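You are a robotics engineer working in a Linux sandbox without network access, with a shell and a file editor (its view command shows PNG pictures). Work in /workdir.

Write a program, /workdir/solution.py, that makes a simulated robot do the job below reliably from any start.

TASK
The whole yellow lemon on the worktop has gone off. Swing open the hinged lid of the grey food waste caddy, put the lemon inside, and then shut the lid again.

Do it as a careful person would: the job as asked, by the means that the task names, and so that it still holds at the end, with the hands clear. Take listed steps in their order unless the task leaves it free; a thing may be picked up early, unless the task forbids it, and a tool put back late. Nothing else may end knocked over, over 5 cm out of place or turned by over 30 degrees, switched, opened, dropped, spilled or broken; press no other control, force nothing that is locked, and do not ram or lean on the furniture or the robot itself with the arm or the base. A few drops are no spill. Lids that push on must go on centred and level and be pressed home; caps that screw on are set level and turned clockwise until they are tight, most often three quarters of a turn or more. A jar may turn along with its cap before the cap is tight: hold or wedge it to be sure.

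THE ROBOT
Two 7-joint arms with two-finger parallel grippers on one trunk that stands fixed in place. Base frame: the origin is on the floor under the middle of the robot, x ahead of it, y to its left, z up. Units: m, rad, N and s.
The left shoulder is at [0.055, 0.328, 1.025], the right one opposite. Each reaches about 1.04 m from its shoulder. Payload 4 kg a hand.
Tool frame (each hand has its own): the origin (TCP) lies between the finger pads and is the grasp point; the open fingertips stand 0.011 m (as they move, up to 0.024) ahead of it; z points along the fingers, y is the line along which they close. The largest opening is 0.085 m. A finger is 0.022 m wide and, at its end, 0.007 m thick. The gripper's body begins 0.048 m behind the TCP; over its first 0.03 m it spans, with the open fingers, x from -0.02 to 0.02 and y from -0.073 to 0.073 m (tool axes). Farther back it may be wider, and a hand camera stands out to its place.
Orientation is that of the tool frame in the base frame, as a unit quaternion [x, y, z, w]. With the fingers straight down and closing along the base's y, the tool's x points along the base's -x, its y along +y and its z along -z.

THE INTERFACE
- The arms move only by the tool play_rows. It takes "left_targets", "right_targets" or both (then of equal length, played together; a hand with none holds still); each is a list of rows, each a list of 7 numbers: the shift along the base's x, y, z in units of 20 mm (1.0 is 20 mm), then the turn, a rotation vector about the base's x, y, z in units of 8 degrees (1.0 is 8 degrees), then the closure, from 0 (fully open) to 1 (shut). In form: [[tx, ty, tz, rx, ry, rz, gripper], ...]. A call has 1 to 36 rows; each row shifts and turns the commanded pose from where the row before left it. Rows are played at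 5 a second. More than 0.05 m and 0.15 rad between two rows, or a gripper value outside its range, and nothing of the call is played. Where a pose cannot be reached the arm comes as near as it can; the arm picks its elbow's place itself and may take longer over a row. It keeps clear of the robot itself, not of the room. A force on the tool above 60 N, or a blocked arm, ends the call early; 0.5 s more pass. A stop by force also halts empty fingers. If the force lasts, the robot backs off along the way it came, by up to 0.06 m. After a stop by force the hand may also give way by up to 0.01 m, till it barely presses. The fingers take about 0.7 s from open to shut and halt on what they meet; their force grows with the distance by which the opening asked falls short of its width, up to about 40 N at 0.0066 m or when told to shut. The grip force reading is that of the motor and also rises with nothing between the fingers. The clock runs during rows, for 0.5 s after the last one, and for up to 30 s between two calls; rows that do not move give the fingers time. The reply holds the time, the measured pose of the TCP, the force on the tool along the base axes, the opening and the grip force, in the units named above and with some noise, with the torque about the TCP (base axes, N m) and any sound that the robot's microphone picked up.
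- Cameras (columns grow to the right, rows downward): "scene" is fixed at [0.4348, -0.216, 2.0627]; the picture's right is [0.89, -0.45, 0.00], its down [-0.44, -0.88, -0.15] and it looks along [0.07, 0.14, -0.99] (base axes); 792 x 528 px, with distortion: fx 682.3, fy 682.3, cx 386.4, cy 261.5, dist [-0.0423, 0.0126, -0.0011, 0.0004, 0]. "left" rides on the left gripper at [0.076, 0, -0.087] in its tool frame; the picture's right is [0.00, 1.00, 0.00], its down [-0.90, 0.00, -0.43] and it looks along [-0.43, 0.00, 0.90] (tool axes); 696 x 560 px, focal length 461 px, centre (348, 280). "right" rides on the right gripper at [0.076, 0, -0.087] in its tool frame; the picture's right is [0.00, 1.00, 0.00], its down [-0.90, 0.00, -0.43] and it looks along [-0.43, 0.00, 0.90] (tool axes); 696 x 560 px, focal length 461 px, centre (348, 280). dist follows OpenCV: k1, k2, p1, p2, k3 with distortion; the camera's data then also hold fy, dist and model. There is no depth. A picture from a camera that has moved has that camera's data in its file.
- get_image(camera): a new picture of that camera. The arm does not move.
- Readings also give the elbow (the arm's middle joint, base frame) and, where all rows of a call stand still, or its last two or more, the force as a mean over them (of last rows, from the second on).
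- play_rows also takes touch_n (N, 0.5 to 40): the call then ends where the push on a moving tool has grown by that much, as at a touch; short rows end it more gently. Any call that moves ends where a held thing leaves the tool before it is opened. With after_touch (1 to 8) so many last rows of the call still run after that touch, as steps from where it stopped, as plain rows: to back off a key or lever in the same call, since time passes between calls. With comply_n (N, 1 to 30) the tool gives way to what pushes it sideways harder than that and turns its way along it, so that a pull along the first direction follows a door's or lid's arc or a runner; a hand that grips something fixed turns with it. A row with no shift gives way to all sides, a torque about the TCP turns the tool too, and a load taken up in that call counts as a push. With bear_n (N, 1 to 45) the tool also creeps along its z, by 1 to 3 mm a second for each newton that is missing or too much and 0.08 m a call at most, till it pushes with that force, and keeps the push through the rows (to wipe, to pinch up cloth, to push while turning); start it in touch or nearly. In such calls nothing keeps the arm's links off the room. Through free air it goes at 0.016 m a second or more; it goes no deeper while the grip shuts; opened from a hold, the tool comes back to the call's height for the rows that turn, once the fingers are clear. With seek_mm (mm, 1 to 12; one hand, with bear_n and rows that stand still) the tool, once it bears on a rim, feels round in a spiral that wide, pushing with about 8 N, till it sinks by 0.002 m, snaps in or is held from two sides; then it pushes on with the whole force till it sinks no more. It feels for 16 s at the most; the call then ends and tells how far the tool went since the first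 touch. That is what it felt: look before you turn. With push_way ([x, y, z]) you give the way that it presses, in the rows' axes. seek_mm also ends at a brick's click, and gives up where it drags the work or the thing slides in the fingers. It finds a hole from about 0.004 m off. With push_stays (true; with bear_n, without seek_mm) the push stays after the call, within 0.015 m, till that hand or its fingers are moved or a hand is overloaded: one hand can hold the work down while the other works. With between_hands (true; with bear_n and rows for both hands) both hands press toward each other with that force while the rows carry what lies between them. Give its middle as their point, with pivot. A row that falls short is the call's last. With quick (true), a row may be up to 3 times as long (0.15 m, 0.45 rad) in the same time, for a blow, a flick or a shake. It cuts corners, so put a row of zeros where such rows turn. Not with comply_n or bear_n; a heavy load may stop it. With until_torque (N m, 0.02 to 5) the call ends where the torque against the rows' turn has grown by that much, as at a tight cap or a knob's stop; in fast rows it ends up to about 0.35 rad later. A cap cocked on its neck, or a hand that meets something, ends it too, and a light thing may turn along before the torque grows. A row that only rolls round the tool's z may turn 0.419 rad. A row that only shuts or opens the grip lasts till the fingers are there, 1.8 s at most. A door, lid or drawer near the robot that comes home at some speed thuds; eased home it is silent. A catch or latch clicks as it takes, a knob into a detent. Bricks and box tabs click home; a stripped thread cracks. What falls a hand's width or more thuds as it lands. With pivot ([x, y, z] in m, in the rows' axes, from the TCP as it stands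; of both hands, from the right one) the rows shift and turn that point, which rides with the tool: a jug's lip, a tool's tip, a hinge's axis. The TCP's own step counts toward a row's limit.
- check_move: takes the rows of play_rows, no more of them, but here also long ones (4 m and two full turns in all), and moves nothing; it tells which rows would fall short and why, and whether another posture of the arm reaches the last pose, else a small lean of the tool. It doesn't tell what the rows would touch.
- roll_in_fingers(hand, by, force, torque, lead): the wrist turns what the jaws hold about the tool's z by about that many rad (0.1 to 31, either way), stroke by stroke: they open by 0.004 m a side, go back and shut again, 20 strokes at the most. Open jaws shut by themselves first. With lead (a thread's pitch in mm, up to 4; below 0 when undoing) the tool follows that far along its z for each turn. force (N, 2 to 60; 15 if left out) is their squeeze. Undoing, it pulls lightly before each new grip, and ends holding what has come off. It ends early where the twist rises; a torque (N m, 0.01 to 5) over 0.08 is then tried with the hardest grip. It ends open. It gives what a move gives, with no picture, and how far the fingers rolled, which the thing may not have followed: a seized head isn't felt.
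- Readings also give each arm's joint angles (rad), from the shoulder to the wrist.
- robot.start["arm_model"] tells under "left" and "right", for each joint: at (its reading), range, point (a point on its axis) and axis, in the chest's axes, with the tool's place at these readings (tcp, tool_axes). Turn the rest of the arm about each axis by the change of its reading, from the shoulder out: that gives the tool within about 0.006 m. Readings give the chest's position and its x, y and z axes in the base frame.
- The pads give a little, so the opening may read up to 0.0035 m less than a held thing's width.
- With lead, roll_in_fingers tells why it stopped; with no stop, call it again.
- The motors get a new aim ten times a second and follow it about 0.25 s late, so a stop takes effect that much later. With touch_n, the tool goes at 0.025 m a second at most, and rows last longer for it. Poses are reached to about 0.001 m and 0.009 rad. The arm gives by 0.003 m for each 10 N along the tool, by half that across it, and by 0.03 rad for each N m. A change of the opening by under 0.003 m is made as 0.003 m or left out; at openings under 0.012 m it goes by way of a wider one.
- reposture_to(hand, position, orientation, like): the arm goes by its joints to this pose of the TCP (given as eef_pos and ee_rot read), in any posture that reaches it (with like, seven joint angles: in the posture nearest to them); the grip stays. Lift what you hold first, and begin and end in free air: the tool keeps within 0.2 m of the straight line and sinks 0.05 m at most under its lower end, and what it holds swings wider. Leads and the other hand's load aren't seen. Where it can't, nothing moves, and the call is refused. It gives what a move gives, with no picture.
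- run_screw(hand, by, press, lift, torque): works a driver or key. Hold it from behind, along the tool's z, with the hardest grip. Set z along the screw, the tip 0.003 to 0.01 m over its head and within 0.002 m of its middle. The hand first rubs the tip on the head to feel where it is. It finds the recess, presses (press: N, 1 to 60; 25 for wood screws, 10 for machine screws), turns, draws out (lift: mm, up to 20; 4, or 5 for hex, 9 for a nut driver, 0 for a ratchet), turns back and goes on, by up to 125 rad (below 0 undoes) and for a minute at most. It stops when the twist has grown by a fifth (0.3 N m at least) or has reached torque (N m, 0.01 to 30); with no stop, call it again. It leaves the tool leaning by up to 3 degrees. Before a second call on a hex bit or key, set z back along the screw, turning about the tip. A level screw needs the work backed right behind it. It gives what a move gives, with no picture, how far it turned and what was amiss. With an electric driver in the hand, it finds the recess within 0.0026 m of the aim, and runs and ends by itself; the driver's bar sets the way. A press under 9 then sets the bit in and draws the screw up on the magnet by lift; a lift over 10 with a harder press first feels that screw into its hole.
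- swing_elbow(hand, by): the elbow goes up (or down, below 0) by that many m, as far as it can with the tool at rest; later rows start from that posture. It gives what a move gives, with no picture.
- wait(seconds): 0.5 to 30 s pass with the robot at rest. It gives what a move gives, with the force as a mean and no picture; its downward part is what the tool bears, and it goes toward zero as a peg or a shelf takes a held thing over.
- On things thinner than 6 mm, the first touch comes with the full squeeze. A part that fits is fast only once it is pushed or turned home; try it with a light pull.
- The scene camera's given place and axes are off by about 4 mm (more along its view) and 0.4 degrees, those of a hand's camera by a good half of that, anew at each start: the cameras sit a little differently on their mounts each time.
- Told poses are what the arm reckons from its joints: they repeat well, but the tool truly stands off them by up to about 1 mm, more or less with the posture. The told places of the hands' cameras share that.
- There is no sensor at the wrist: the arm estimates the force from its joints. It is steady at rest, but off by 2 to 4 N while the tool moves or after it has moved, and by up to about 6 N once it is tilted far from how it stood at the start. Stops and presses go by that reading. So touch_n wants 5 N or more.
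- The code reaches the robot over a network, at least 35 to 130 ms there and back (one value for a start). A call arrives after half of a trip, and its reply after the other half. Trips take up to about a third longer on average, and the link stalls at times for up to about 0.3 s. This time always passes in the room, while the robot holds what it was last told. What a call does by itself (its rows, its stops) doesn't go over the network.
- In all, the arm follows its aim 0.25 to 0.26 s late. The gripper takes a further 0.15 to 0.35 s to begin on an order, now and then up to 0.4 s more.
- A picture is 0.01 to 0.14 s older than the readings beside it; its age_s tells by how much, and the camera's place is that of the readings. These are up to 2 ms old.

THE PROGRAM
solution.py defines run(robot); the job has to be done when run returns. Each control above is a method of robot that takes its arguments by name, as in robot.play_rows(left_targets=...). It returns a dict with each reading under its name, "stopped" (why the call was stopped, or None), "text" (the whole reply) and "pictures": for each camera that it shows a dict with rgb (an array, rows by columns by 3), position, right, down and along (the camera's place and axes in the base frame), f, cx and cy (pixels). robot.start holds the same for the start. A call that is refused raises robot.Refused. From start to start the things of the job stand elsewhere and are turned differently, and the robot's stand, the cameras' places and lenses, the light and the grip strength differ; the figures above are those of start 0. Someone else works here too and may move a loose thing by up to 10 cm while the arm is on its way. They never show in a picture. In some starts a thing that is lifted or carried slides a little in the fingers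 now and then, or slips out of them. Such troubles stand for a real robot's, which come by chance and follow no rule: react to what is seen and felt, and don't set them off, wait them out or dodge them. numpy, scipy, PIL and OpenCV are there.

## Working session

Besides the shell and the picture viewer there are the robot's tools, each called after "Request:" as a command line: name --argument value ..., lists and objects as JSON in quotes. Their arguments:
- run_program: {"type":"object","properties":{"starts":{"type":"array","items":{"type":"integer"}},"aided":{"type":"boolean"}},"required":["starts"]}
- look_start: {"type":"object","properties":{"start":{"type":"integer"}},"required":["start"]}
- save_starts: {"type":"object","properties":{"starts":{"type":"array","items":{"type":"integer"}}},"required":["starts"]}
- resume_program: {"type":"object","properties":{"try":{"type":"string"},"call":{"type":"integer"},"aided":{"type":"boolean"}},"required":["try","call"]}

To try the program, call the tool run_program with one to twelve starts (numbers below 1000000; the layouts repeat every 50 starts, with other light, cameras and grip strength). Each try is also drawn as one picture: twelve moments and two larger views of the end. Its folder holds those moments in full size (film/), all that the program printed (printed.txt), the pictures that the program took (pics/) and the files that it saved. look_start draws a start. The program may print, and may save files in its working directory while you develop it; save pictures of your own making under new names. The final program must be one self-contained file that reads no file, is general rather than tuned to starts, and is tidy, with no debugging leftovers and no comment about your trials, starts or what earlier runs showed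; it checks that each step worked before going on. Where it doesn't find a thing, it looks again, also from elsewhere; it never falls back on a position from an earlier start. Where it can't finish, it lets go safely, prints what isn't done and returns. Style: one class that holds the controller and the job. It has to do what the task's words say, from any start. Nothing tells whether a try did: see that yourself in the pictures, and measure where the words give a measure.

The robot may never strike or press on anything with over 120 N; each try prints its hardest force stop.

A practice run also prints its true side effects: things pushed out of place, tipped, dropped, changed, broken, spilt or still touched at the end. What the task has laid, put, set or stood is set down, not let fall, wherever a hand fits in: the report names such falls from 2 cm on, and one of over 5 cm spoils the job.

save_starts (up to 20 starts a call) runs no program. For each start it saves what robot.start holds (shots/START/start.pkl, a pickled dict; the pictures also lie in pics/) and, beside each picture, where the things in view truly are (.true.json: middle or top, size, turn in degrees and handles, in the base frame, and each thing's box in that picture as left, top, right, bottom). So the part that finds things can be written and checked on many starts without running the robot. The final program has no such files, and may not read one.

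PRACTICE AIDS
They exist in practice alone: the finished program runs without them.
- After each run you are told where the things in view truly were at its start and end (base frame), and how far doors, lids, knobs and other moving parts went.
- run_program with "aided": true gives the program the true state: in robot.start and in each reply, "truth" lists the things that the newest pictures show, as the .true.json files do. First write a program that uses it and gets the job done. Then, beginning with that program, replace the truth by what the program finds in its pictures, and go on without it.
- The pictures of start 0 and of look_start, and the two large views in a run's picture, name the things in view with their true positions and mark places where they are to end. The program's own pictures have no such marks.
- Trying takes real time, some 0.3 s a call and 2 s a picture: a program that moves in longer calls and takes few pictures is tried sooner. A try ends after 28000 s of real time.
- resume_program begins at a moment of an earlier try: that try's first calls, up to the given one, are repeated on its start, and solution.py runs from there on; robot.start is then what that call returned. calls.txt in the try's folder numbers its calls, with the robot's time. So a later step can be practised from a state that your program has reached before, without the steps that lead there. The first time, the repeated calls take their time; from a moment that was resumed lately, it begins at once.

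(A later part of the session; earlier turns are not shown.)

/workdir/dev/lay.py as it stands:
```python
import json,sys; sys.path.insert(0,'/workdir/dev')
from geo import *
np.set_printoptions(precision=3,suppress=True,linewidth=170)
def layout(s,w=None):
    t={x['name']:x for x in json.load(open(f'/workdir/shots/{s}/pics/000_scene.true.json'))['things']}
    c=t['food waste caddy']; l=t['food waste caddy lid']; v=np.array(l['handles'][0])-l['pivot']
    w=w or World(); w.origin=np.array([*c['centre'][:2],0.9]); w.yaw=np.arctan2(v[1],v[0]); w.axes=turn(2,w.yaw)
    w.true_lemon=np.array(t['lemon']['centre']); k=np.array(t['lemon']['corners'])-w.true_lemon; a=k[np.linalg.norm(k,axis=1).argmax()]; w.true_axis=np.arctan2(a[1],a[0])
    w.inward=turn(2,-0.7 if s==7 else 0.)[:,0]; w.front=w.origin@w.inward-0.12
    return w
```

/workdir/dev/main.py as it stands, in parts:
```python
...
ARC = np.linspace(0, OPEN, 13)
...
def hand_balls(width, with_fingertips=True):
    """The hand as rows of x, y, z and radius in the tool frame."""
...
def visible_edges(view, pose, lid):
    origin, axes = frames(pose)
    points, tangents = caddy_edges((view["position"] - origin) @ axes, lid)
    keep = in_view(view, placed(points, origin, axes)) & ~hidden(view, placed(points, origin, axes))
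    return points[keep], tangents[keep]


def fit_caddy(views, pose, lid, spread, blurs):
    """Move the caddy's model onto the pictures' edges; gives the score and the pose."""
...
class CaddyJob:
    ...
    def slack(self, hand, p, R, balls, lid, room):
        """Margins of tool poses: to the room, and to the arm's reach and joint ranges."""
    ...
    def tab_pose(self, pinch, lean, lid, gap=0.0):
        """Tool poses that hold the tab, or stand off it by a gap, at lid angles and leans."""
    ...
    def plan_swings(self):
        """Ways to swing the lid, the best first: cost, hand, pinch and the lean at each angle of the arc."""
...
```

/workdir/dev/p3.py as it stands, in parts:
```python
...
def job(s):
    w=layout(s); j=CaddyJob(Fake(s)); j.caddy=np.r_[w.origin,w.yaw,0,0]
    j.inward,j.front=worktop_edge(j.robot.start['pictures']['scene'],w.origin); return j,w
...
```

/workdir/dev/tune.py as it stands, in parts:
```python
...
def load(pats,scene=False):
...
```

```bash
cd /workdir; for s in 7 27; do echo == $s; cut -c1-260 runs/016_start$s/printed.txt | grep -v ' at ' | head -70; done
```

```text
== 7
 18.1 find_caddy [ 0.419 -0.533  0.9    0.94   0.001  0.001] 0 true [ 0.424 -0.527] lid -0 xy err [-5. -6.] tab err(u,s,n) [-7.1 -0.4 -1.2]
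 18.1 SWING 1.0 right [-0.009 -0.244  1.   ] [  5. -15. -35. -50.]
 25.8 survey 0.0070 score 0.43 true [ 0.424 -0.527] lid -0 xy err [-0. -1.] tab err(u,s,n) [-0.5 -2.2  0.7]
 28.4 confirm True score 0.31 true [ 0.424 -0.527] lid -0 xy err [-0. -1.] tab err(u,s,n) [-0.7 -2.1  0.7]
 30.2 confirm False score 0.28 true [ 0.424 -0.527] lid -0 xy err [-0. -1.] tab err(u,s,n) [-0.7 -2.2  0.5]
 30.2 back_off 0.0852 [0.4, -2.4, -0.5] [-0.883, 0.161, -0.785, 1.497, 0.166, 1.269, 1.014]
 35.3 swing False
 40.6 find_caddy [ 0.42  -0.533  0.9    0.941  0.001 -0.001] 0 true [ 0.424 -0.527] lid -0 xy err [-4. -6.] tab err(u,s,n) [-6.9 -0.4 -0.9]
 40.6 SWING 1.0 right [-0.009 -0.244  1.   ] [  2.5 -17.5 -37.5 -50. ]
 48.1 survey 0.0072 score 0.44 true [ 0.424 -0.527] lid -0 xy err [-0.  0.] tab err(u,s,n) [ 0.6 -0.9 -0. ]
 50.5 confirm True score 0.35 true [ 0.424 -0.527] lid -0 xy err [-0. -0.] tab err(u,s,n) [ 0.6 -0.8  0. ]
 52.5 confirm False score 0.25 true [ 0.424 -0.527] lid -0 xy err [-0.  0.] tab err(u,s,n) [ 0.7 -0.9  0. ]
 52.5 back_off 0.0852 [0.3, -2.1, 1.0] [-0.745, 0.166, -0.681, 1.485, 0.204, 1.299, 0.984]
 57.6 swing False
 62.9 find_caddy [ 0.419 -0.533  0.9    0.944  0.    -0.   ] 0 true [ 0.424 -0.527] lid -0 xy err [-5. -6.] tab err(u,s,n) [-6.8  0.3 -0.9]
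 62.9 SWING 1.0 right [-0.009 -0.244  1.   ] [  2.5 -17.5 -37.5 -50. ]
 70.5 survey 0.0081 score 0.42 true [ 0.424 -0.527] lid -0 xy err [-1.  1.] tab err(u,s,n) [ 0.8 -0.5  1. ]
 72.8 confirm True score 0.34 true [ 0.424 -0.527] lid -0 xy err [-0.  0.] tab err(u,s,n) [ 1.  -0.3  0.8]
 74.7 confirm False score 0.24 true [ 0.424 -0.527] lid -0 xy err [0. 1.] tab err(u,s,n) [ 1.3 -0.4  0.9]
 74.7 back_off 0.0852 [1.4, -1.1, -0.4] [-0.707, 0.159, -0.634, 1.485, 0.192, 1.297, 0.981]
 79.8 swing False
 85.1 find_caddy [ 0.42  -0.533  0.9    0.936  0.001 -0.   ] 0 true [ 0.424 -0.527] lid -0 xy err [-4. -6.] tab err(u,s,n) [-6.9 -0.9 -0.9]
 85.1 SWING 1.0 right [-0.009 -0.244 -1.   ] [  5. -15. -35. -50.]
 90.7 survey 0.0066 score 0.47 true [ 0.424 -0.527] lid -0 xy err [-1. -1.] tab err(u,s,n) [-0.7 -0.1  0.7]
 93.2 confirm True score 0.38 true [ 0.424 -0.527] lid -0 xy err [-0. -1.] tab err(u,s,n) [-0.7 -0.   0.8]
 95.0 confirm True score 0.42 true [ 0.424 -0.527] lid -0 xy err [-1. -0.] tab err(u,s,n) [-0.5  0.   1. ]
101.0 grip right 0.0619 0.0696 35.2 [0.0, -3.1, 1.3]
109.9   !! right stopped in row 5 (right hand): the held thing left the tool; the commanded pose is now the measured one [("right joints allow a turn about the tool's z of", [1.745, -4.538])] [2.3, -0.6, 3.0] [10.174 14.591  4.983] 0.055 [-1.436, 0.379, -0.063
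109.9 back_off 0.0588 [2.3, -0.6, 3.0] [-1.436, 0.379, -0.063, 1.019, -0.939, 2.039, -1.269]
114.6 swing False
118.8 find_caddy [ 0.401 -0.502  0.899  1.088 -0.002  0.003] 108 true [ 0.406 -0.496] lid 108 xy err [-5. -6.] tab err(u,s,n) [1.5 1.2 6.7]
118.8 inside False [0.669, -0.226, 0.928]
118.8 lemon (array([ 0.664, -0.233,  0.929]), 0.31) [0.669, -0.226, 0.928] 
132.7 lemon (array([ 0.672, -0.225,  0.929]), -2.83) [0.669, -0.226, 0.928] 
134.2 lemon (array([ 0.673, -0.224,  0.929]), -2.84) [0.669, -0.226, 0.928] 
140.3 grip right 0.0000 0.0504 34.9 [-0.1, -1.5, 2.7]
142.1 PICK right True 0.0501
147.5 survey 0.0075 score 0.58 true [ 0.406 -0.496] lid 108 xy err [-0. -0.] tab err(u,s,n) [-0.1 -0.3  0.3]
162.2 grip right 0.0720 0.072 0.2 [0.3, -0.3, 0.5]
162.2 set_down [ 0.393 -0.493  0.953] [ 0.394 -0.493  0.939] tilt 0
168.5 inside True [0.389, -0.494, 0.932]
168.5 PUT right True [0.389, -0.494, 0.932] true [ 0.406 -0.496] lid 108 xy err [-0. -0.] tab err(u,s,n) [-0.1 -0.3  0.3]
168.5 SWING 1.5 right [-0.009 -0.244  1.   ] [  5. -15. -35. -45.]
173.5 survey 0.0022 score 0.44 true [ 0.406 -0.496] lid 108 xy err [0. 1.] tab err(u,s,n) [ 0.5 -0.9 -1.5]
177.0 confirm True score 0.53 true [ 0.406 -0.496] lid 108 xy err [1. 1.] tab err(u,s,n) [ 0.7 -0.8 -1.2]
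178.9 confirm True score 0.56 true [ 0.406 -0.496] lid 108 xy err [1. 1.] tab err(u,s,n) [ 0.7 -0.2 -1. ]
185.1 grip right 0.0619 0.0699 35.5 [2.4, -0.6, 7.9]
196.5 back_off 0.0692 [-0.7, -1.2, -0.2] [-1.258, 0.113, -1.164, 1.665, 0.108, 1.164, 1.161]
203.5 survey 0.0052 score 0.45 true [ 0.403 -0.495] lid -0 xy err [ 1. -0.] tab err(u,s,n) [ 1.6 -0.5  0.6]
203.5 swing True
Done: the lemon lies in the caddy and the lid is shut.
END 209.8 cpu 20
== 27
 20.2 find_caddy [ 0.645 -0.347  0.9    1.462  0.001 -0.001] 0 true [ 0.648 -0.356] lid -0 xy err [-3.  9.] tab err(u,s,n) [8.8 4.9 0.2]
 20.2 SWING 0.7 right [-0.009 -0.244  1.   ] [ 10.   0.  -5. -10.]
 29.3 survey 0.0094 score 0.53 true [ 0.648 -0.356] lid -0 xy err [-0. -0.] tab err(u,s,n) [0.6 0.4 1.6]
 31.8 confirm True score 0.31 true [ 0.648 -0.356] lid -0 xy err [-0. -0.] tab err(u,s,n) [0.8 0.3 1.3]
 33.8 confirm False score 0.27 true [ 0.648 -0.356] lid -0 xy err [-0. -0.] tab err(u,s,n) [0.5 0.8 1.6]
 33.8 back_off 0.0853 [0.4, 0.0, 0.8] [-0.068, 0.517, -0.295, 0.972, 0.049, 1.386, 1.258]
 38.7 swing False
 45.6 find_caddy [ 0.645 -0.347  0.9    1.462  0.001  0.   ] 0 true [ 0.648 -0.356] lid -0 xy err [-3.  9.] tab err(u,s,n) [8.8 4.9 0.1]
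 45.6 SWING 0.7 right [-0.009 -0.244  1.   ] [ 10.   0.  -5. -10.]
 54.4 survey 0.0085 score 0.52 true [ 0.648 -0.356] lid -0 xy err [-0.  1.] tab err(u,s,n) [1.4 1.  1.8]
 57.0 confirm True score 0.32 true [ 0.648 -0.356] lid -0 xy err [-1.  1.] tab err(u,s,n) [1.1 1.  2.1]
 58.8 confirm False score 0.25 true [ 0.648 -0.356] lid -0 xy err [-1.  1.] tab err(u,s,n) [1.  1.1 2.1]
 58.8 back_off 0.0853 [0.3, -1.1, -0.1] [-0.082, 0.518, -0.319, 0.967, 0.059, 1.395, 1.257]
 63.6 swing False
 70.5 find_caddy [ 0.645 -0.347  0.9    1.462  0.002  0.   ] 0 true [ 0.648 -0.356] lid -0 xy err [-3.  9.] tab err(u,s,n) [8.8 4.9 0.2]
 70.5 SWING 0.7 right [-0.009 -0.244  1.   ] [ 10.   0.  -5. -10.]
 79.3 survey 0.0091 score 0.52 true [ 0.648 -0.356] lid -0 xy err [-0.  0.] tab err(u,s,n) [1.2 0.7 1.8]
 81.7 confirm True score 0.32 true [ 0.648 -0.356] lid -0 xy err [-0.  0.] tab err(u,s,n) [0.8 1.  2.1]
 83.6 confirm False score 0.24 true [ 0.648 -0.356] lid -0 xy err [-0.  0.] tab err(u,s,n) [0.8 0.9 2.1]
 83.6 back_off 0.0853 [0.5, -0.6, 0.1] [-0.087, 0.518, -0.333, 0.972, 0.072, 1.388, 1.253]
 88.4 swing False
 95.3 find_caddy [ 0.645 -0.347  0.9    1.461  0.001  0.   ] 0 true [ 0.648 -0.356] lid -0 xy err [-3.  9.] tab err(u,s,n) [8.8 4.9 0.1]
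 95.3 SWING 0.7 right [-0.009 -0.244 -1.   ] [ 10.   0.  -5. -10.]
103.2 survey 0.0089 score 0.50 true [ 0.648 -0.356] lid -0 xy err [1. 1.] tab err(u,s,n) [1.1 0.3 1.5]
105.7 confirm True score 0.42 true [ 0.648 -0.356] lid -0 xy err [1. 1.] tab err(u,s,n) [1.2 0.4 1.4]
107.6 confirm True score 0.48 true [ 0.648 -0.356] lid -0 xy err [0. 1.] tab err(u,s,n) [1.2 0.4 1.4]
113.5 grip right 0.0619 0.0697 23.7 [0.5, 1.6, 2.1]
125.8 back_off 0.0694 [-2.4, -0.7, 0.6] [-0.904, 1.012, -0.415, 0.609, -1.339, 1.89, -1.628]
133.6 survey 0.0040 score 0.48 true [ 0.651 -0.359] lid 108 xy err [0. 3.] tab err(u,s,n) [-2.9 -1.2  0.2]
133.6 swing True
138.7 inside False [0.706, 0.12, 0.928]
138.7 lemon (array([0.7  , 0.127, 0.929]), 2.33) [0.706, 0.12, 0.928] 
152.0 lemon (array([0.703, 0.123, 0.929]), -0.82) [0.706, 0.12, 0.928] 
153.5 lemon (array([0.703, 0.123, 0.929]), -0.81) [0.706, 0.12, 0.928] 
159.5 grip right 0.0000 0.0537 22.9 [-2.1, 0.7, 3.1]
161.3 PICK right True 0.0537
167.0 survey 0.0023 score 0.54 true [ 0.651 -0.359] lid 108 xy err [-1.  2.] tab err(u,s,n) [-0.8 -0.9 -2.3]
180.3 grip right 0.0720 0.0717 0.1 [0.3, -1.0, 1.5]
180.3 set_down [ 0.641 -0.355  0.956] [ 0.641 -0.354  0.942] tilt 2
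186.6 inside True [0.629, -0.34, 0.932]
186.6 PUT right True [0.629, -0.34, 0.932] true [ 0.651 -0.359] lid 108 xy err [-1.  2.] tab err(u,s,n) [-0.8 -0.9 -2.3]
186.6 SWING 0.7 right [-0.009 -0.244  1.   ] [10.   0.  -2.5 -7.5]
195.3 survey 0.0032 score 0.43 true [ 0.651 -0.359] lid 108 xy err [-2. -0.] tab err(u,s,n) [ 0.2 -1.2 -0.7]
198.1 confirm True score 0.46 true [ 0.651 -0.359] lid 108 xy err [-2. -1.] tab err(u,s,n) [ 0.5 -0.9 -0.7]
199.9 confirm True score 0.38 true [ 0.651 -0.359] lid 108 xy err [-2. -1.] tab err(u,s,n) [ 0.5 -0.9 -0.8]
205.7 grip right 0.0619 0.0697 23.8 [-2.8, -0.6, -2.1]
218.2 back_off 0.0697 [-0.2, -0.7, 0.5] [0.033, 0.511, -0.051, 1.049, -0.106, 1.309, 1.389]
225.2 survey 0.0036 score 0.52 true [ 0.647 -0.36 ] lid -0 xy err [-0. -0.] tab err(u,s,n) [ 0.5 -0.   1.3]
225.2 swing True
Done: the lemon lies in the caddy and the lid is shut.
END 232.4 cpu 19
```

```bash
cd /workdir; for s in 16 18; do echo == $s; cut -c1-260 runs/016_start$s/printed.txt | grep -v ' at ' | head -70; done
```

```text
== 16
 20.3 find_caddy [ 0.643 -0.072  0.9    0.141 -0.    -0.   ] 0 true [ 0.654 -0.069] lid -0 xy err [-11.  -3.] tab err(u,s,n) [-11.3  -2.    0.1]
 20.3 SWING 1.2 right [-0.009  0.122  1.   ] [ 25.   5. -20. -50.]
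 30.1 survey 0.0119 score 0.51 true [ 0.654 -0.069] lid -0 xy err [-0.  1.] tab err(u,s,n) [ 0.1  0.9 -0.1]
 34.4 confirm True score 0.39 true [ 0.654 -0.069] lid -0 xy err [-2.  1.] tab err(u,s,n) [-0.7  1.1 -0.3]
 36.4 confirm True score 0.36 true [ 0.654 -0.069] lid -0 xy err [-1.  1.] tab err(u,s,n) [-0.9  0.4  0.2]
 42.1 grip right 0.0635 0.0704 21.9 [-0.1, -0.5, 3.6]
 52.9 back_off 0.0704 [-2.0, 1.5, 3.2] [0.321, -0.155, -0.314, 1.669, 0.405, 0.707, -0.618]
 58.9 survey 0.0061 score 0.57 true [ 0.654 -0.074] lid 108 xy err [0. 1.] tab err(u,s,n) [-0.2  0.7  0.3]
 58.9 swing True
 66.6 inside False [0.683, 0.112, 0.928]
 66.6 lemon (array([0.673, 0.109, 0.929]), -0.4) [0.683, 0.112, 0.928] 
 75.5 lemon (array([0.684, 0.113, 0.929]), -0.4) [0.683, 0.112, 0.928] 
 78.4 lemon (array([0.686, 0.113, 0.929]), 2.75) [0.683, 0.112, 0.928] 
 84.7 grip left 0.0000 0.0524 21.0 [0.3, 1.8, 4.4]
 86.5 PICK left True 0.0524
 94.6 survey 0.0017 score 0.59 true [ 0.654 -0.074] lid 108 xy err [2. 1.] tab err(u,s,n) [-1.9  0.7  0.4]
106.6   .. left None [("left joints allow a turn about the tool's z of", [1.396, -5.061])] [-0.8, -0.6, 2.5] [-0.74   1.702  2.784] 0.004 [0.387, 0.979, -0.26, 0.726, -0.07, 1.19, 1.738]
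108.4 grip left 0.0720 0.0724 0.0 [-0.3, -1.1, 1.1]
108.4 set_down [ 0.672 -0.08   0.955] [ 0.672 -0.081  0.937] tilt 22
114.4 inside True [0.669, -0.085, 0.932]
114.4 PUT left True [0.669, -0.085, 0.932] true [ 0.654 -0.074] lid 108 xy err [2. 1.] tab err(u,s,n) [-1.9  0.7  0.4]
114.4 SWING 1.3 right [-0.009  0.244  1.   ] [ 25.   5. -20. -50.]
132.1 survey 0.0021 score 0.57 true [ 0.654 -0.074] lid 108 xy err [-0.  1.] tab err(u,s,n) [-0.5  1.5  0.1]
133.8 confirm True score 0.58 true [ 0.654 -0.074] lid 108 xy err [-0.  1.] tab err(u,s,n) [-0.3  0.8  0.3]
135.7 confirm True score 0.57 true [ 0.654 -0.074] lid 108 xy err [0. 0.] tab err(u,s,n) [-0.4  0.6  0.3]
141.8 grip right 0.0619 0.07 22.3 [-1.2, 0.2, 3.2]
145.9   !! right stopped in row 18 (right hand): the held thing left the tool; the commanded pose is now the measured one [("right joints allow a turn about the tool's z of", [3.142, -3.84])] [3.0, 0.8, 0.2] [-93.037 -10.507 131.994] 0.357 [0.307, 0.25, -0.103
145.9 back_off 0.0604 [3.0, 0.8, 0.2] [0.307, 0.25, -0.103, 1.241, -0.007, 0.764, -0.168]
149.3   ## heard: thud
150.7 swing False
158.8 find_caddy [ 0.633 -0.089  0.9    0.038 -0.001  0.   ] 0 true [ 0.644 -0.086] lid -0 xy err [-11.  -3.] tab err(u,s,n) [-10.2  -2.1   0. ]
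Done: the lemon lies in the caddy and the lid is shut.
END 158.8 cpu 11
== 18
 20.5 find_caddy [ 0.601 -0.189  0.9    4.999 -0.001  0.   ] 0 true [ 0.609 -0.197] lid -0 xy err [-8.  8.] tab err(u,s,n) [-9.  -4.3 -0.3]
 20.5 SWING 0.9 right [-0.009  0.244 -1.   ] [ 10.   0.  -5. -10.]
 30.4 survey 0.0125 score 0.49 true [ 0.609 -0.197] lid -0 xy err [ 0. -1.] tab err(u,s,n) [2.1 0.2 1. ]
 33.9 confirm True score 0.41 true [ 0.609 -0.197] lid -0 xy err [ 0. -1.] tab err(u,s,n) [1.9 0.1 0.5]
 36.7 confirm False score 0.04 true [ 0.609 -0.197] lid -0 xy err [ 0. -1.] tab err(u,s,n) [-61.   12.5   0.2]
 36.7 back_off 0.0853 [-0.6, -0.4, -0.9] [-0.129, 0.461, -0.414, 1.08, 0.337, 1.382, 1.62]
 41.9 swing False
 49.3 find_caddy [ 0.61  -0.252  0.9    4.96  -0.001 -0.   ] 0 true [ 0.609 -0.197] lid -0 xy err [  1. -55.] tab err(u,s,n) [-8.7 -4.4  0.2]
 49.3 SWING 0.7 right [-0.009  0.244  1.   ] [ 10.   0. -10. -20.]
 57.8 survey 0.0098 score 0.61 true [ 0.609 -0.197] lid -0 xy err [  8. -62.] tab err(u,s,n) [-0.7 -0.3  1.1]
 60.4 confirm True score 0.46 true [ 0.616 -0.26 ] lid -0 xy err [0. 1.] tab err(u,s,n) [-0.9 -0.4  1.5]
 62.3 confirm True score 0.47 true [ 0.616 -0.26 ] lid -0 xy err [1. 1.] tab err(u,s,n) [-0.9 -0.4  1.4]
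 68.6 grip right 0.0619 0.0696 38.2 [-0.6, -1.4, -0.9]
 79.7 back_off 0.0692 [-1.8, -1.8, 1.9] [1.012, 0.833, 0.253, 0.768, 1.321, 1.925, -1.6]
 86.9 survey 0.0025 score 0.48 true [ 0.615 -0.259] lid 108 xy err [0. 1.] tab err(u,s,n) [-0.1  0.1  0.5]
 86.9 swing True
 98.1 inside False [0.714, 0.091, 0.928]
 98.1 lemon (array([0.703, 0.102, 0.929]), -1.88) [0.714, 0.091, 0.928] 
112.4 lemon (array([0.714, 0.093, 0.929]), -1.87) [0.714, 0.091, 0.928] 
114.9 lemon (array([0.714, 0.094, 0.929]), -1.88) [0.714, 0.091, 0.928] 
121.6 grip right 0.0000 0.0508 40.3 [1.3, -0.9, 2.9]
123.4 PICK right True 0.0504
134.1 survey 0.0024 score 0.53 true [ 0.615 -0.259] lid 108 xy err [-0. -1.] tab err(u,s,n) [-1.3 -1.5 -0.4]
147.8 grip right 0.0720 0.0716 0.1 [-0.8, -0.6, -0.3]
147.8 set_down [ 0.611 -0.265  0.954] [ 0.611 -0.266  0.938] tilt 1
154.1 inside True [0.599, -0.272, 0.932]
154.1 PUT right True [0.599, -0.272, 0.932] true [ 0.615 -0.259] lid 108 xy err [-0. -1.] tab err(u,s,n) [-1.3 -1.5 -0.4]
154.1 SWING 0.7 right [-0.009  0.244  1.   ] [ 10.   0. -10. -20.]
160.6 survey 0.0052 score 0.43 true [ 0.615 -0.259] lid 108 xy err [-4.  2.] tab err(u,s,n) [0.9 0.2 1.1]
163.1 confirm True score 0.46 true [ 0.615 -0.259] lid 108 xy err [-2.  2.] tab err(u,s,n) [0.4 0.1 0.6]
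165.8 confirm True score 0.41 true [ 0.615 -0.259] lid 108 xy err [-2.  2.] tab err(u,s,n) [ 0.3 -0.1  0.6]
172.3 grip right 0.0619 0.07 41.7 [-1.9, -3.2, -1.8]
183.5 back_off 0.0696 [0.5, 0.3, -0.6] [0.192, 0.44, 0.319, 1.176, -0.04, 1.257, -1.243]
190.8 survey 0.0042 score 0.58 true [ 0.611 -0.258] lid -0 xy err [-1.  1.] tab err(u,s,n) [-0.8  0.3  0.8]
190.8 swing True
Done: the lemon lies in the caddy and the lid is shut.
END 197.4 cpu 13
```

```bash
cd /workdir; cat dev/p3.py; ls runs/016_start7 runs/016_start7/film; grep -h SWING runs/01[456]*/printed.txt | cut -c1-100
```

```text
import sys,time,pickle; sys.path.insert(0,'/workdir/dev')
from lay import layout
from main import *
class Fake:
    Refused=KeyError
    def __init__(s,k): s.start=pickle.load(open(f'/workdir/shots/{k}/start.pkl','rb'))
def job(s):
    w=layout(s); j=CaddyJob(Fake(s)); j.caddy=np.r_[w.origin,w.yaw,0,0]
    j.inward,j.front=worktop_edge(j.robot.start['pictures']['scene'],w.origin); return j,w
if __name__=='__main__':
  for s in (map(int,sys.argv[1:]) if sys.argv[1:] else range(30)):
    j,w=job(s); t=time.time(); pl=j.plan_swings()[0]; t1=time.time()
    print(s,w.origin[:2],'%4.0f'%np.degrees(w.yaw),'swing %.1f'%pl[0],pl[1],np.array(pl[2]),np.degrees(pl[3][::6]),'%.1fs'%(t1-t),'lemon',w.true_lemon[:2])
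    j.lid=OPEN
    for h in SIDE:
        g=j.plan_grasp(h,w.true_lemon,w.true_axis); load=j.lemon_balls(g[2],w.true_axis); t=time.time(); v,p,R=j.plan_descent(h,load)
        sl=j.slack(h,p,R,np.vstack([hand_balls(.07),load]),OPEN,.012).min(0)
        print('    %5s grasp %6.1f tilt %2.0f | desc %6.1f h %.3f tilt %2.0f..%2.0f gap %.2f min %.2f@%d %.1fs'%(h,g[0],np.degrees(np.arccos(-g[2][2,2])),v,p[-1,2]-.9,*np.degrees(np.arccos(-R[[0,-1],2,2])),sl[0],sl[1:].min(),sl[1:].argmin()+1,time.time()-t))
runs/016_start7:
calls.txt
film
film.png
pics
printed.txt
solution.py
views.pkl

runs/016_start7/film:
00_0s.png
01_18s.png
02_32s.png
03_48s.png
04_63s.png
05_85s.png
06_91s.png
07_115s.png
08_131s.png
09_158s.png
10_177s.png
11_210s.png
 20.4 SWING 0.6 right [-0.009  0.     1.   ] [ 12.5 -10.  -40.  -70. ]
122.4 SWING 0.5 right [-0.009  0.     1.   ] [ 10. -10. -40. -70.]
 20.5 SWING 0.8 right [-0.009  0.244  1.   ] [12.5 12.5 10.   2.5]
 48.1 SWING 0.9 right [-0.009  0.244  1.   ] [12.5 12.5 12.5  5. ]
154.1 SWING 1.1 right [-0.009  0.244  1.   ] [12.5 15.  15.  10. ]
180.7 SWING 1.7 right [-0.009  0.244  1.   ] [12.5 17.5 17.5 12.5]
211.4 SWING 1.7 right [-0.009  0.244  1.   ] [15.  17.5 17.5 12.5]
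240.8 SWING 1.8 right [-0.009  0.244 -1.   ] [15.  17.5 17.5 12.5]
276.9 SWING 1.4 right [-0.009  0.244 -1.   ] [12.5 15.  15.  10. ]
313.1 SWING 1.2 right [-0.009  0.244 -1.   ] [12.5 15.  15.   7.5]
 19.7 SWING 0.6 left [-0.009  0.244 -1.   ] [ 15.    2.5 -17.5 -37.5]
114.7 SWING 0.6 left [-0.009  0.244  1.   ] [ 12.5  -2.5 -22.5 -42.5]
 20.4 SWING 1.1 right [-0.009  0.     1.   ] [ 27.5   0.  -30.  -60. ]
106.7 SWING 1.1 right [-0.009  0.     1.   ] [ 25.   0. -30. -60.]
 21.4 SWING 0.9 right [ 0.009  0.    -1.   ] [ -45.   -85.  -125.  -162.5]
103.5 SWING 0.9 right [ 0.009  0.    -1.   ] [ -45.   -85.  -125.  -162.5]
 20.6 SWING 0.9 right [-0.009  0.244  1.   ] [12.5 12.5 12.5  7.5]
 21.1 SWING 0.6 right [0.009 0.    1.   ] [ -90. -115. -145. -175.]
116.5 SWING 0.6 right [0.009 0.    1.   ] [ -90. -115. -145. -175.]
 20.4 SWING 1.2 right [0.009 0.    1.   ] [ -67.5  -97.5 -132.5 -155. ]
 20.3 SWING 1.2 right [-0.009  0.122  1.   ] [ 25.   5. -20. -50.]
114.4 SWING 1.3 right [-0.009  0.244  1.   ] [ 25.   5. -20. -50.]
 20.5 SWING 0.9 right [-0.009  0.244 -1.   ] [ 10.   0.  -5. -10.]
 49.3 SWING 0.7 right [-0.009  0.244  1.   ] [ 10.   0. -10. -20.]
154.1 SWING 0.7 right [-0.009  0.244  1.   ] [ 10.   0. -10. -20.]
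 20.5 SWING 1.0 right [ 0.009  0.    -1.   ] [ -50.  -90. -130. -170.]
109.8 SWING 1.0 right [ 0.009  0.    -1.   ] [ -50.  -90. -130. -170.]
 20.4 SWING 1.2 right [-0.009  0.     1.   ] [ 27.5   0.  -30.  -60. ]
110.4 SWING 1.2 right [-0.009  0.     1.   ] [ 27.5   0.  -30.  -60. ]
 20.2 SWING 0.7 right [-0.009 -0.244  1.   ] [ 10.   0.  -5. -10.]
 45.6 SWING 0.7 right [-0.009 -0.244  1.   ] [ 10.   0.  -5. -10.]
 70.5 SWING 0.7 right [-0.009 -0.244  1.   ] [ 10.   0.  -5. -10.]
 95.3 SWING 0.7 right [-0.009 -0.244 -1.   ] [ 10.   0.  -5. -10.]
186.6 SWING 0.7 right [-0.009 -0.244  1.   ] [10.   0.  -2.5 -7.5]
 20.6 SWING 1.0 right [-0.009 -0.122  1.   ] [ 22.5   2.5 -20.  -50. ]
117.2 SWING 0.8 right [-0.009  0.     1.   ] [ 22.5  -2.5 -32.5 -62.5]
 20.4 SWING 0.9 right [0.009 0.    1.   ] [ -67.5 -107.5 -147.5 -185. ]
120.8 SWING 0.9 right [0.009 0.    1.   ] [ -72.5 -112.5 -152.5 -187.5]
 20.2 SWING 0.7 right [0.009 0.    1.   ] [ -90.  -127.5 -157.5 -187.5]
111.8 SWING 0.7 right [0.009 0.    1.   ] [ -90. -130. -160. -190.]
 18.1 SWING 1.0 right [-0.009 -0.244  1.   ] [  5. -15. -35. -50.]
 40.6 SWING 1.0 right [-0.009 -0.244  1.   ] [  2.5 -17.5 -37.5 -50. ]
 62.9 SWING 1.0 right [-0.009 -0.244  1.   ] [  2.5 -17.5 -37.5 -50. ]
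 85.1 SWING 1.0 right [-0.009 -0.244 -1.   ] [  5. -15. -35. -50.]
168.5 SWING 1.5 right [-0.009 -0.244  1.   ] [  5. -15. -35. -45.]
```

View /workdir/runs/016_start7/film.png

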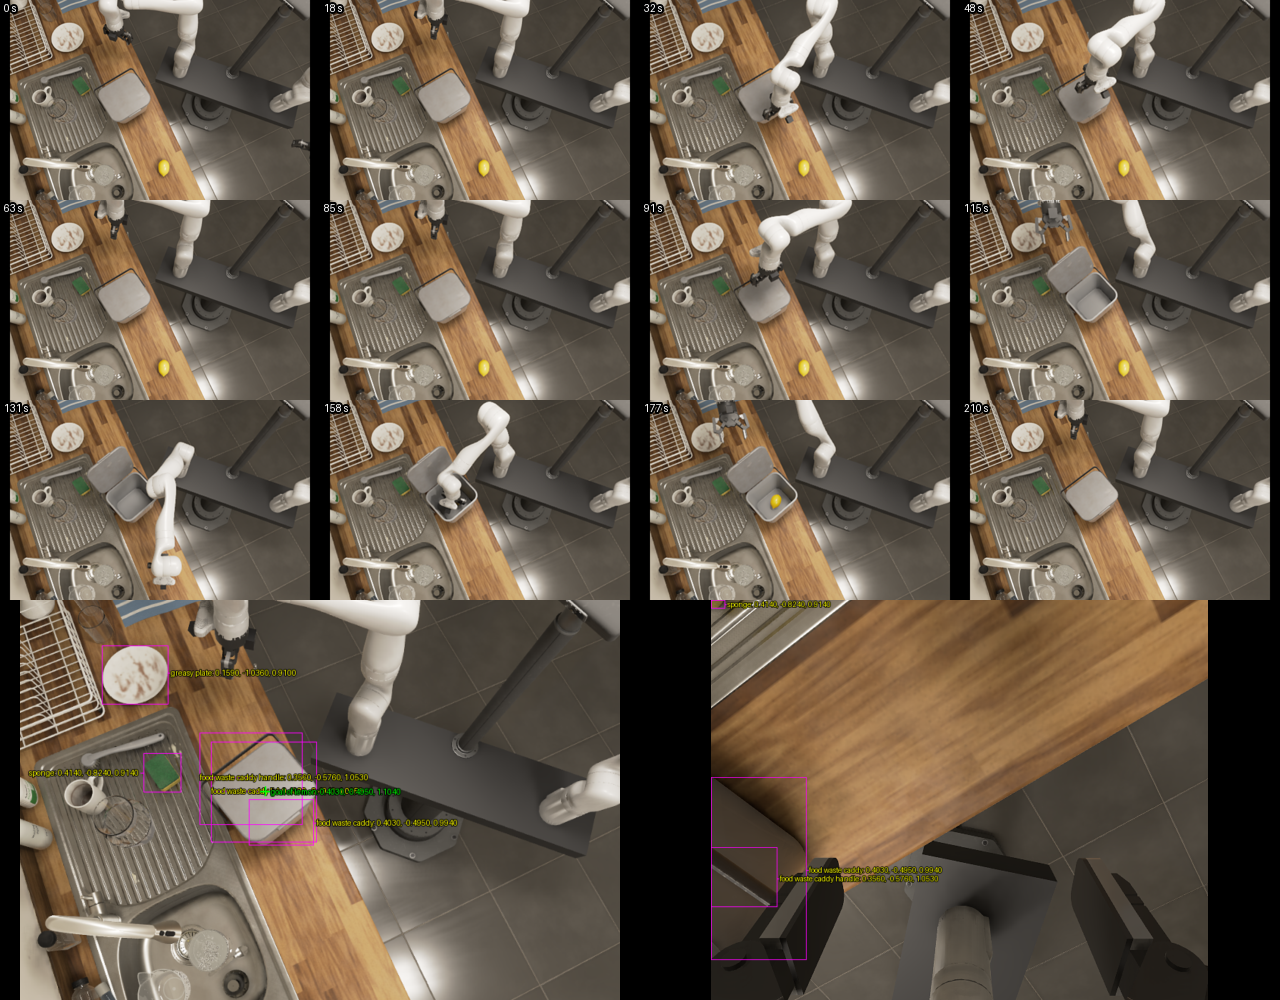

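```bash
cd /workdir/dev; cat > p5.py <<'E'
from p3 import *
np.set_printoptions(precision=2,suppress=True,linewidth=200)
for s in (map(int,sys.argv[1:]) if sys.argv[1:] else range(30)):
    j,w=job(s); pl=j.plan_swings(); out=[]
    for key in (0,7,14):
        p=next(p for p in pl if round(abs(np.degrees(p[2][1])))==key)
        P,R=j.tab_pose(p[2],p[3],ARC); sl=j.slack(p[1],P,R,hand_balls(.075,False),ARC,.01).min(0)
        out.append('%2d: %5.1f %s %+d [%4.0f %4.0f] min %5.2f@%d'%(key,p[0],p[1][0],np.sign(p[2][0]),*np.degrees(p[3][[0,-1]]),sl.min(),sl.argmin()))
    print('%2d'%s,w.origin[:2],'%4.0f'%np.degrees(w.yaw),' | '.join(out))
E
python3 p5.py
```

```text
 0 [ 0.58 -0.19]   28  0:   0.6 r -1 [  12  -70] min  1.00@1 |  7:   0.7 r -1 [  15  -50] min  1.51@1 | 14:   0.7 r -1 [  12  -50] min  0.94@0
 1 [ 0.71 -0.32]  -83  0:  47.8 r -1 [  30   28] min -0.18@1 |  7:   5.4 r -1 [  25   18] min  0.53@1 | 14:   0.8 r -1 [  12    5] min  0.87@5
 2 [0.65 0.06]  -93  0:   0.7 r +1 [ -90 -190] min  0.97@1 |  7:   1.1 l -1 [  25  -20] min  0.76@1 | 14:   0.6 l -1 [  15  -38] min  0.91@0
 3 [ 0.6  -0.21] -155  0:   0.9 r +1 [ -45 -162] min  1.19@4 |  7: 1442.1 r -1 [  -2   30] min -6.32@1 | 14: 1190.6 r -1 [  -2   30] min -4.87@1
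 4 [ 0.66 -0.24] -135  0:   0.7 r +1 [ -90 -188] min  1.27@3 |  7: 1249.0 r -1 [  -2   30] min -5.36@1 | 14: 920.1 r -1 [  -2   30] min -4.45@1
 5 [ 0.58 -0.31]  -59  0:   0.5 r -1 [   7  -45] min  0.81@5 |  7:   0.5 r -1 [   5  -50] min  1.04@5 | 14:   0.6 r -1 [   7  -50] min  1.02@0
 6 [ 0.61 -0.36]  143  0:   0.8 r +1 [ -78 -182] min  0.92@2 |  7: 937.0 r -1 [  -2   30] min -3.73@1 | 14: 711.2 r -1 [  -2   30] min -3.26@1
 7 [ 0.42 -0.53]   54  0:   2.8 r -1 [   7  -22] min  0.16@5 |  7:   1.6 r -1 [  10  -38] min  0.37@5 | 14:   1.0 r -1 [   5  -50] min  0.61@5
 8 [ 0.68 -0.26] -160  0:   0.9 r +1 [ -45 -165] min  1.17@4 |  7: 2002.6 r -1 [  -2   30] min -8.18@0 | 14: 1743.8 r -1 [  -2   30] min -7.35@1
 9 [ 0.67 -0.41]  -83  0:   2.7 r -1 [  28    0] min  0.59@1 |  7:   0.6 r -1 [  18  -10] min  0.79@5 | 14:   0.5 r -1 [   7  -22] min  1.00@5
10 [ 0.62 -0.09]  143  0:   0.6 r +1 [ -90 -178] min  1.19@5 |  7: 1244.5 r -1 [  -2   30] min -7.47@0 | 14: 831.8 r -1 [  -2   30] min -5.04@0
11 [ 0.57 -0.12] -139  0:   0.9 r +1 [ -45 -162] min  1.60@4 |  7: 569.9 l -1 [  30   30] min -1.70@0 | 14: 188.8 l -1 [  15   30] min -0.76@1
12 [ 0.59 -0.25]  -62  0:   0.7 r -1 [   7  -25] min  0.60@5 |  7:   0.5 r -1 [   5  -38] min  0.82@5 | 14:   0.6 r -1 [   5  -50] min  1.06@0
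13 [ 0.63 -0.2 ]   48  0:   0.7 r -1 [  20  -60] min  0.91@1 |  7:   0.8 r -1 [  18  -50] min  1.11@1 | 14:   0.9 r -1 [  12  -50] min  0.94@0
14 [ 0.56 -0.28]  -91  0:   1.2 r +1 [ -65 -155] min  0.69@5 |  7:   3.2 r -1 [  12    7] min  0.26@5 | 14:   2.0 r -1 [  10   -5] min  0.39@5
15 [ 0.56 -0.26]  -68  0:   1.2 r -1 [  10  -22] min  0.43@5 |  7:   0.7 r -1 [   5  -32] min  0.64@5 | 14:   0.6 r -1 [   7  -50] min  0.89@5
16 [ 0.65 -0.07]    9  0:   1.4 r -1 [  28  -60] min  0.63@1 |  7:   1.3 r -1 [  28  -50] min  0.84@1 | 14:   1.4 r -1 [  25  -50] min  0.67@1
17 [ 0.64 -0.15]  -12  0:   0.9 r -1 [  22  -60] min  0.72@1 |  7:   0.9 r -1 [  20  -50] min  0.84@1 | 14:   0.9 r -1 [  18  -50] min  0.87@0
18 [ 0.61 -0.2 ]  -75  0:   4.2 r -1 [  12   18] min  0.37@5 |  7:   1.5 r -1 [  10    5] min  0.49@5 | 14:   0.9 r -1 [  10   -7] min  0.63@5
19 [ 0.58 -0.26]  -74  0:   1.8 r -1 [  10  -10] min  0.35@5 |  7:   1.0 r -1 [  10  -20] min  0.52@5 | 14:   0.7 r -1 [   7  -30] min  0.72@5
20 [ 0.65 -0.12]  -49  0:   2.1 r -1 [  28  -15] min  0.51@1 |  7:   0.7 r -1 [  20  -28] min  0.86@1 | 14:   0.5 r -1 [  10  -42] min  0.98@0
21 [ 0.64 -0.15]  -42  0:   0.8 r -1 [  22  -32] min  0.71@1 |  7:   0.6 r -1 [  15  -42] min  0.85@1 | 14:   0.6 r -1 [   7  -50] min  0.98@1
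22 [0.61 0.01]  162  0:   0.6 r +1 [ -90 -180] min  1.43@5 |  7: 1953.3 r -1 [  -2   30] min -11.51@0 | 14: 1537.5 r -1 [  -2   30] min -9.88@0
23 [ 0.71 -0.22] -155  0:   0.9 r +1 [ -48 -168] min  1.02@1 |  7: 2291.5 r -1 [  -2   30] min -9.56@0 | 14: 1977.3 r -1 [  -2   30] min -8.03@1
24 [ 0.66 -0.24] -129  0:   0.7 r +1 [ -90 -180] min  1.48@3 |  7: 973.5 r -1 [  -2   30] min -4.51@1 | 14: 710.1 l -1 [  30   30] min -2.31@1
25 [ 0.56 -0.27]   24  0:   0.5 r -1 [   7  -75] min  1.05@1 |  7:   0.8 r -1 [  12  -50] min  1.49@1 | 14:   0.8 r -1 [  12  -50] min  0.94@0
26 [ 0.69 -0.22]    4  0:   1.2 r -1 [  28  -60] min  0.84@1 |  7:   1.2 r -1 [  28  -50] min  0.78@1 | 14:   1.4 r -1 [  28  -50] min  0.71@0
27 [ 0.65 -0.36]   83  0:   5.1 r -1 [  20   18] min  0.45@5 |  7:   1.2 r -1 [  12    7] min  0.56@5 | 14:   0.7 r -1 [  10   -7] min  0.72@5
28 [ 0.67 -0.29]   26  0:   0.9 r -1 [  22  -63] min  0.82@1 |  7:   0.9 r -1 [  20  -50] min  0.80@1 | 14:   1.0 r -1 [  20  -50] min  0.83@0
29 [ 0.67 -0.31]  158  0:   0.9 r +1 [ -70 -188] min  0.98@2 |  7: 2420.2 r -1 [  -2   30] min -13.50@0 | 14: 2021.2 r -1 [  -2   30] min -11.69@0
```

```bash
cd /workdir/dev; cat ev.py; cat tp.py; cat > ev2.py <<'E'
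import sys,glob,pickle
from main import *
from tp import true_pose
np.set_printoptions(precision=2,suppress=True,linewidth=200)
rng=np.random.default_rng(0)
for f in sorted(glob.glob('/workdir/runs/016*/views.pkl')):
    V=[v for v in pickle.load(open(f,'rb')) if v['why']=='reach_tab']
    for i,v in enumerate(V[:12]):
        if i%3==0: continue
        view,lid,pose=v['view'],v['lid'],v['caddy']
        here=fit_caddy([view],pose,lid,0.0005,(1.2,))[0]
        e=visible_edges(view,pose,lid)
        out=[]
        for lo,hi in((0.01,0.02),(0.02,0.04),(0.04,0.1)):
            a=rng.uniform(0,6.28,12); d=rng.uniform(lo,hi,12)
            out.append(max(fit_caddy([view],pose+[r*np.cos(b),r*np.sin(b),0,0,0,0],lid,0.0005,(1.2,))[0] for r,b in zip(d,a)))
        print(f.split('/')[-2],'%5.1f'%v['t'],'lid %3.0f'%np.degrees(lid),'n',len(e[0]),'here %.2f'%here,np.array(out))
E
python3 ev2.py
```

```text
import sys; sys.path.insert(0,'/workdir/dev')
from tune import *
def taberr(p,tp,lid):
    f=lambda q:(lambda o,A:o+A@(HINGE+turn(1,-lid)@TAB))(*frames(q))
    return np.r_[(f(p)-f(tp))@frames(tp)[1]@turn(1,-lid),((p-tp)[3]+np.pi)%(2*np.pi)-np.pi]*1000
class J(CaddyJob):
    def __init__(s): pass
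if __name__=='__main__':
    E=load(sys.argv[1:]); rng=np.random.default_rng(1); R=[];JJ=[]
    for i,e in enumerate(E):
        j=J(); j.lid=e['lid']; row=[]
        for k in range(3):
            a=rng.uniform(0,7); j.caddy=np.r_[e['tp'][:2]+.016*np.array([np.cos(a),np.sin(a)]),.9,e['tp'][3]+rng.normal(0,.025),0,0]
            off=j.survey(e['view']); row.append(taberr(j.caddy,e['tp'],e['lid']))
        row=np.array(row); d=np.linalg.norm(e['view']['position']-e['tp'][:3]-.19*UP)
        print(e['run'],'%5.1f'%e['t'],e['why'][:6],int(np.degrees(e['lid'])),'sc %.2f'%fit_caddy([e['view']],j.caddy,e['lid'],.0001,(1.2,))[0],*np.round(row,1),'BAD' if abs(row[:,:3]).max()>5 else '')
        if e['why']=='swing_once' and i and E[i-1]['why']=='swing_once' and 0<e['t']-E[i-1]['t']<3:
            j.caddy=e['tp']+[.004,.003,0,.01,0,0]; j.survey(E[i-1]['view']); _,p=fit_caddy([E[i-1]['view'],e['view']],j.caddy,e['lid'],.002,(2.5,1.2))
            JJ.append(taberr(p,e['tp'],e['lid'])); print('      joint',np.round(JJ[-1],1))
    print(np.mean(JJ,0),np.std(JJ,0),np.abs(JJ).max(0))
import sys,pickle,json,glob; sys.path.insert(0,'/workdir/dev')
from main import *
from scipy.optimize import least_squares
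np.set_printoptions(precision=3,suppress=True,linewidth=200)
def true_pose(T):
    c,l=T['food waste caddy'],T['food waste caddy lid']; a=np.radians(l['now']); L=turn(1,-a)
    loc=np.array([[0,0,.094],HINGE,HINGE+L@[.1965,0,.004],HINGE+L@[.0962,0,.006]]); obs=np.array([c['centre'],l['pivot'],l['handles'][0],l['centre']])
    yaw=np.radians(c['yaw']-90); tilted=c.get('tilt',0)>0 or c['centre'][2]>.9945
    def res(p):
        o,A=frames(p); return np.r_[((placed(loc,o,A)-obs)/.0003).ravel(),(-A[:,1]-l['axis'])/.003,(p[3]-yaw)/.005,(p[[2,4,5]]-[.9,0,0])/([.002,.02,.02] if tilted else [.0001,.0005,.0005])]
    r=least_squares(res,np.r_[c['centre'][:2],.9,yaw,0,0]); return r.x,r.fun
if __name__=='__main__':
    F=[]
    for s in range(30):
        T={x['name']:x for x in json.load(open(f'/workdir/shots/{s}/pics/000_scene.true.json'))['things']}
        p,f=true_pose(T); o,A=frames(p); F.append(f[:12].reshape(4,3)@A*.3)
        if abs(p[4:]).max()>.002: print(s,p,T['food waste caddy'])
    print(np.mean(F,0),np.std(F,0))
    for r in sorted(glob.glob('runs/01[45]*')):
        V=pickle.load(open(r+'/views.pkl','rb')); F=[]
        for e in V:
            if e['lid'] and 'food waste caddy' in e['truth']:
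                p,f=true_pose(e['truth']); F.append(f[:12].reshape(4,3)@frames(p)[1]*.3)
        print(r,p,np.mean(F,0).ravel())
016_start1  31.7 lid   0 n 76 here 0.40 [0.34 0.27 0.19]
016_start1  33.5 lid   0 n 48 here 0.45 [0.37 0.35 0.22]
016_start10  36.2 lid   0 n 75 here 0.59 [0.55 0.48 0.43]
016_start10  38.2 lid   0 n 74 here 0.57 [0.46 0.42 0.36]
016_start10 142.2 lid 108 n 76 here 0.40 [0.41 0.31 0.24]
016_start10 144.2 lid 108 n 56 here 0.40 [0.39 0.37 0.3 ]
016_start14  30.6 lid   0 n 164 here 0.55 [0.54 0.52 0.49]
016_start14  32.4 lid   0 n 115 here 0.47 [0.45 0.43 0.43]
016_start16  34.4 lid   0 n 70 here 0.39 [0.28 0.19 0.17]
016_start16  36.4 lid   0 n 46 here 0.36 [0.29 0.27 0.16]
016_start16 133.8 lid 108 n 233 here 0.58 [0.36 0.31 0.25]
016_start16 135.7 lid 108 n 214 here 0.57 [0.38 0.34 0.21]
016_start18  33.9 lid   0 n 58 here 0.40 [0.25 0.2  0.17]
016_start18  36.7 lid   0 n 39 here 0.04 [0.16 0.13 0.41]
016_start18  60.4 lid   0 n 78 here 0.46 [0.38 0.36 0.14]
016_start18  62.3 lid   0 n 47 here 0.47 [0.27 0.32 0.15]
016_start18 163.1 lid 108 n 134 here 0.45 [0.28 0.23 0.22]
016_start18 165.8 lid 108 n 125 here 0.41 [0.34 0.34 0.29]
016_start23  30.3 lid   0 n 116 here 0.48 [0.33 0.16 0.21]
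016_start23  32.2 lid   0 n 111 here 0.44 [0.25 0.16 0.22]
016_start23 133.8 lid 108 n 159 here 0.47 [0.28 0.29 0.23]
016_start23 135.9 lid 108 n 47 here 0.42 [0.31 0.25 0.2 ]
016_start26  32.4 lid   0 n 66 here 0.33 [0.29 0.29 0.23]
016_start26  34.5 lid   0 n 51 here 0.39 [0.35 0.37 0.36]
016_start26 130.7 lid 108 n 274 here 0.53 [0.36 0.29 0.25]
016_start26 132.9 lid 108 n 301 here 0.56 [0.47 0.38 0.36]
016_start27  31.8 lid   0 n 73 here 0.32 [0.22 0.15 0.12]
016_start27  33.8 lid   0 n 48 here 0.27 [0.22 0.19 0.18]
016_start27  57.0 lid   0 n 74 here 0.32 [0.2  0.2  0.12]
016_start27  58.8 lid   0 n 48 here 0.25 [0.19 0.2  0.24]
016_start27  81.7 lid   0 n 72 here 0.32 [0.21 0.16 0.13]
016_start27  83.6 lid   0 n 47 here 0.24 [0.21 0.19 0.19]
016_start27 105.7 lid   0 n 58 here 0.42 [0.28 0.23 0.2 ]
016_start27 107.6 lid   0 n 41 here 0.48 [0.33 0.21 0.19]
016_start28  32.4 lid   0 n 75 here 0.35 [0.24 0.24 0.22]
016_start28  34.5 lid   0 n 52 here 0.32 [0.26 0.25 0.19]
016_start28 124.5 lid 108 n 281 here 0.57 [0.41 0.35 0.28]
016_start28 126.5 lid 108 n 301 here 0.56 [0.44 0.34 0.24]
016_start29  35.2 lid   0 n 164 here 0.48 [0.48 0.44 0.4 ]
016_start29  37.3 lid   0 n 94 here 0.49 [0.49 0.49 0.46]
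016_start29 130.3 lid 108 n 76 here 0.44 [0.32 0.3  0.25]
016_start29 132.2 lid 108 n 56 here 0.45 [0.38 0.32 0.21]
016_start4  30.9 lid   0 n 75 here 0.61 [0.53 0.45 0.33]
016_start4  32.7 lid   0 n 74 here 0.54 [0.44 0.41 0.4 ]
016_start4 125.2 lid 108 n 76 here 0.56 [0.44 0.43 0.27]
016_start4 127.0 lid 108 n 54 here 0.53 [0.43 0.38 0.34]
016_start7  28.4 lid   0 n 82 here 0.32 [0.23 0.17 0.19]
016_start7  30.2 lid   0 n 49 here 0.27 [0.26 0.24 0.15]
016_start7  50.5 lid   0 n 87 here 0.35 [0.23 0.17 0.12]
016_start7  52.5 lid   0 n 49 here 0.26 [0.25 0.23 0.18]
016_start7  72.8 lid   0 n 87 here 0.32 [0.23 0.18 0.11]
016_start7  74.7 lid   0 n 49 here 0.24 [0.25 0.26 0.19]
016_start7  93.2 lid   0 n 61 here 0.37 [0.19 0.21 0.15]
016_start7  95.0 lid   0 n 41 here 0.42 [0.3  0.16 0.21]
```

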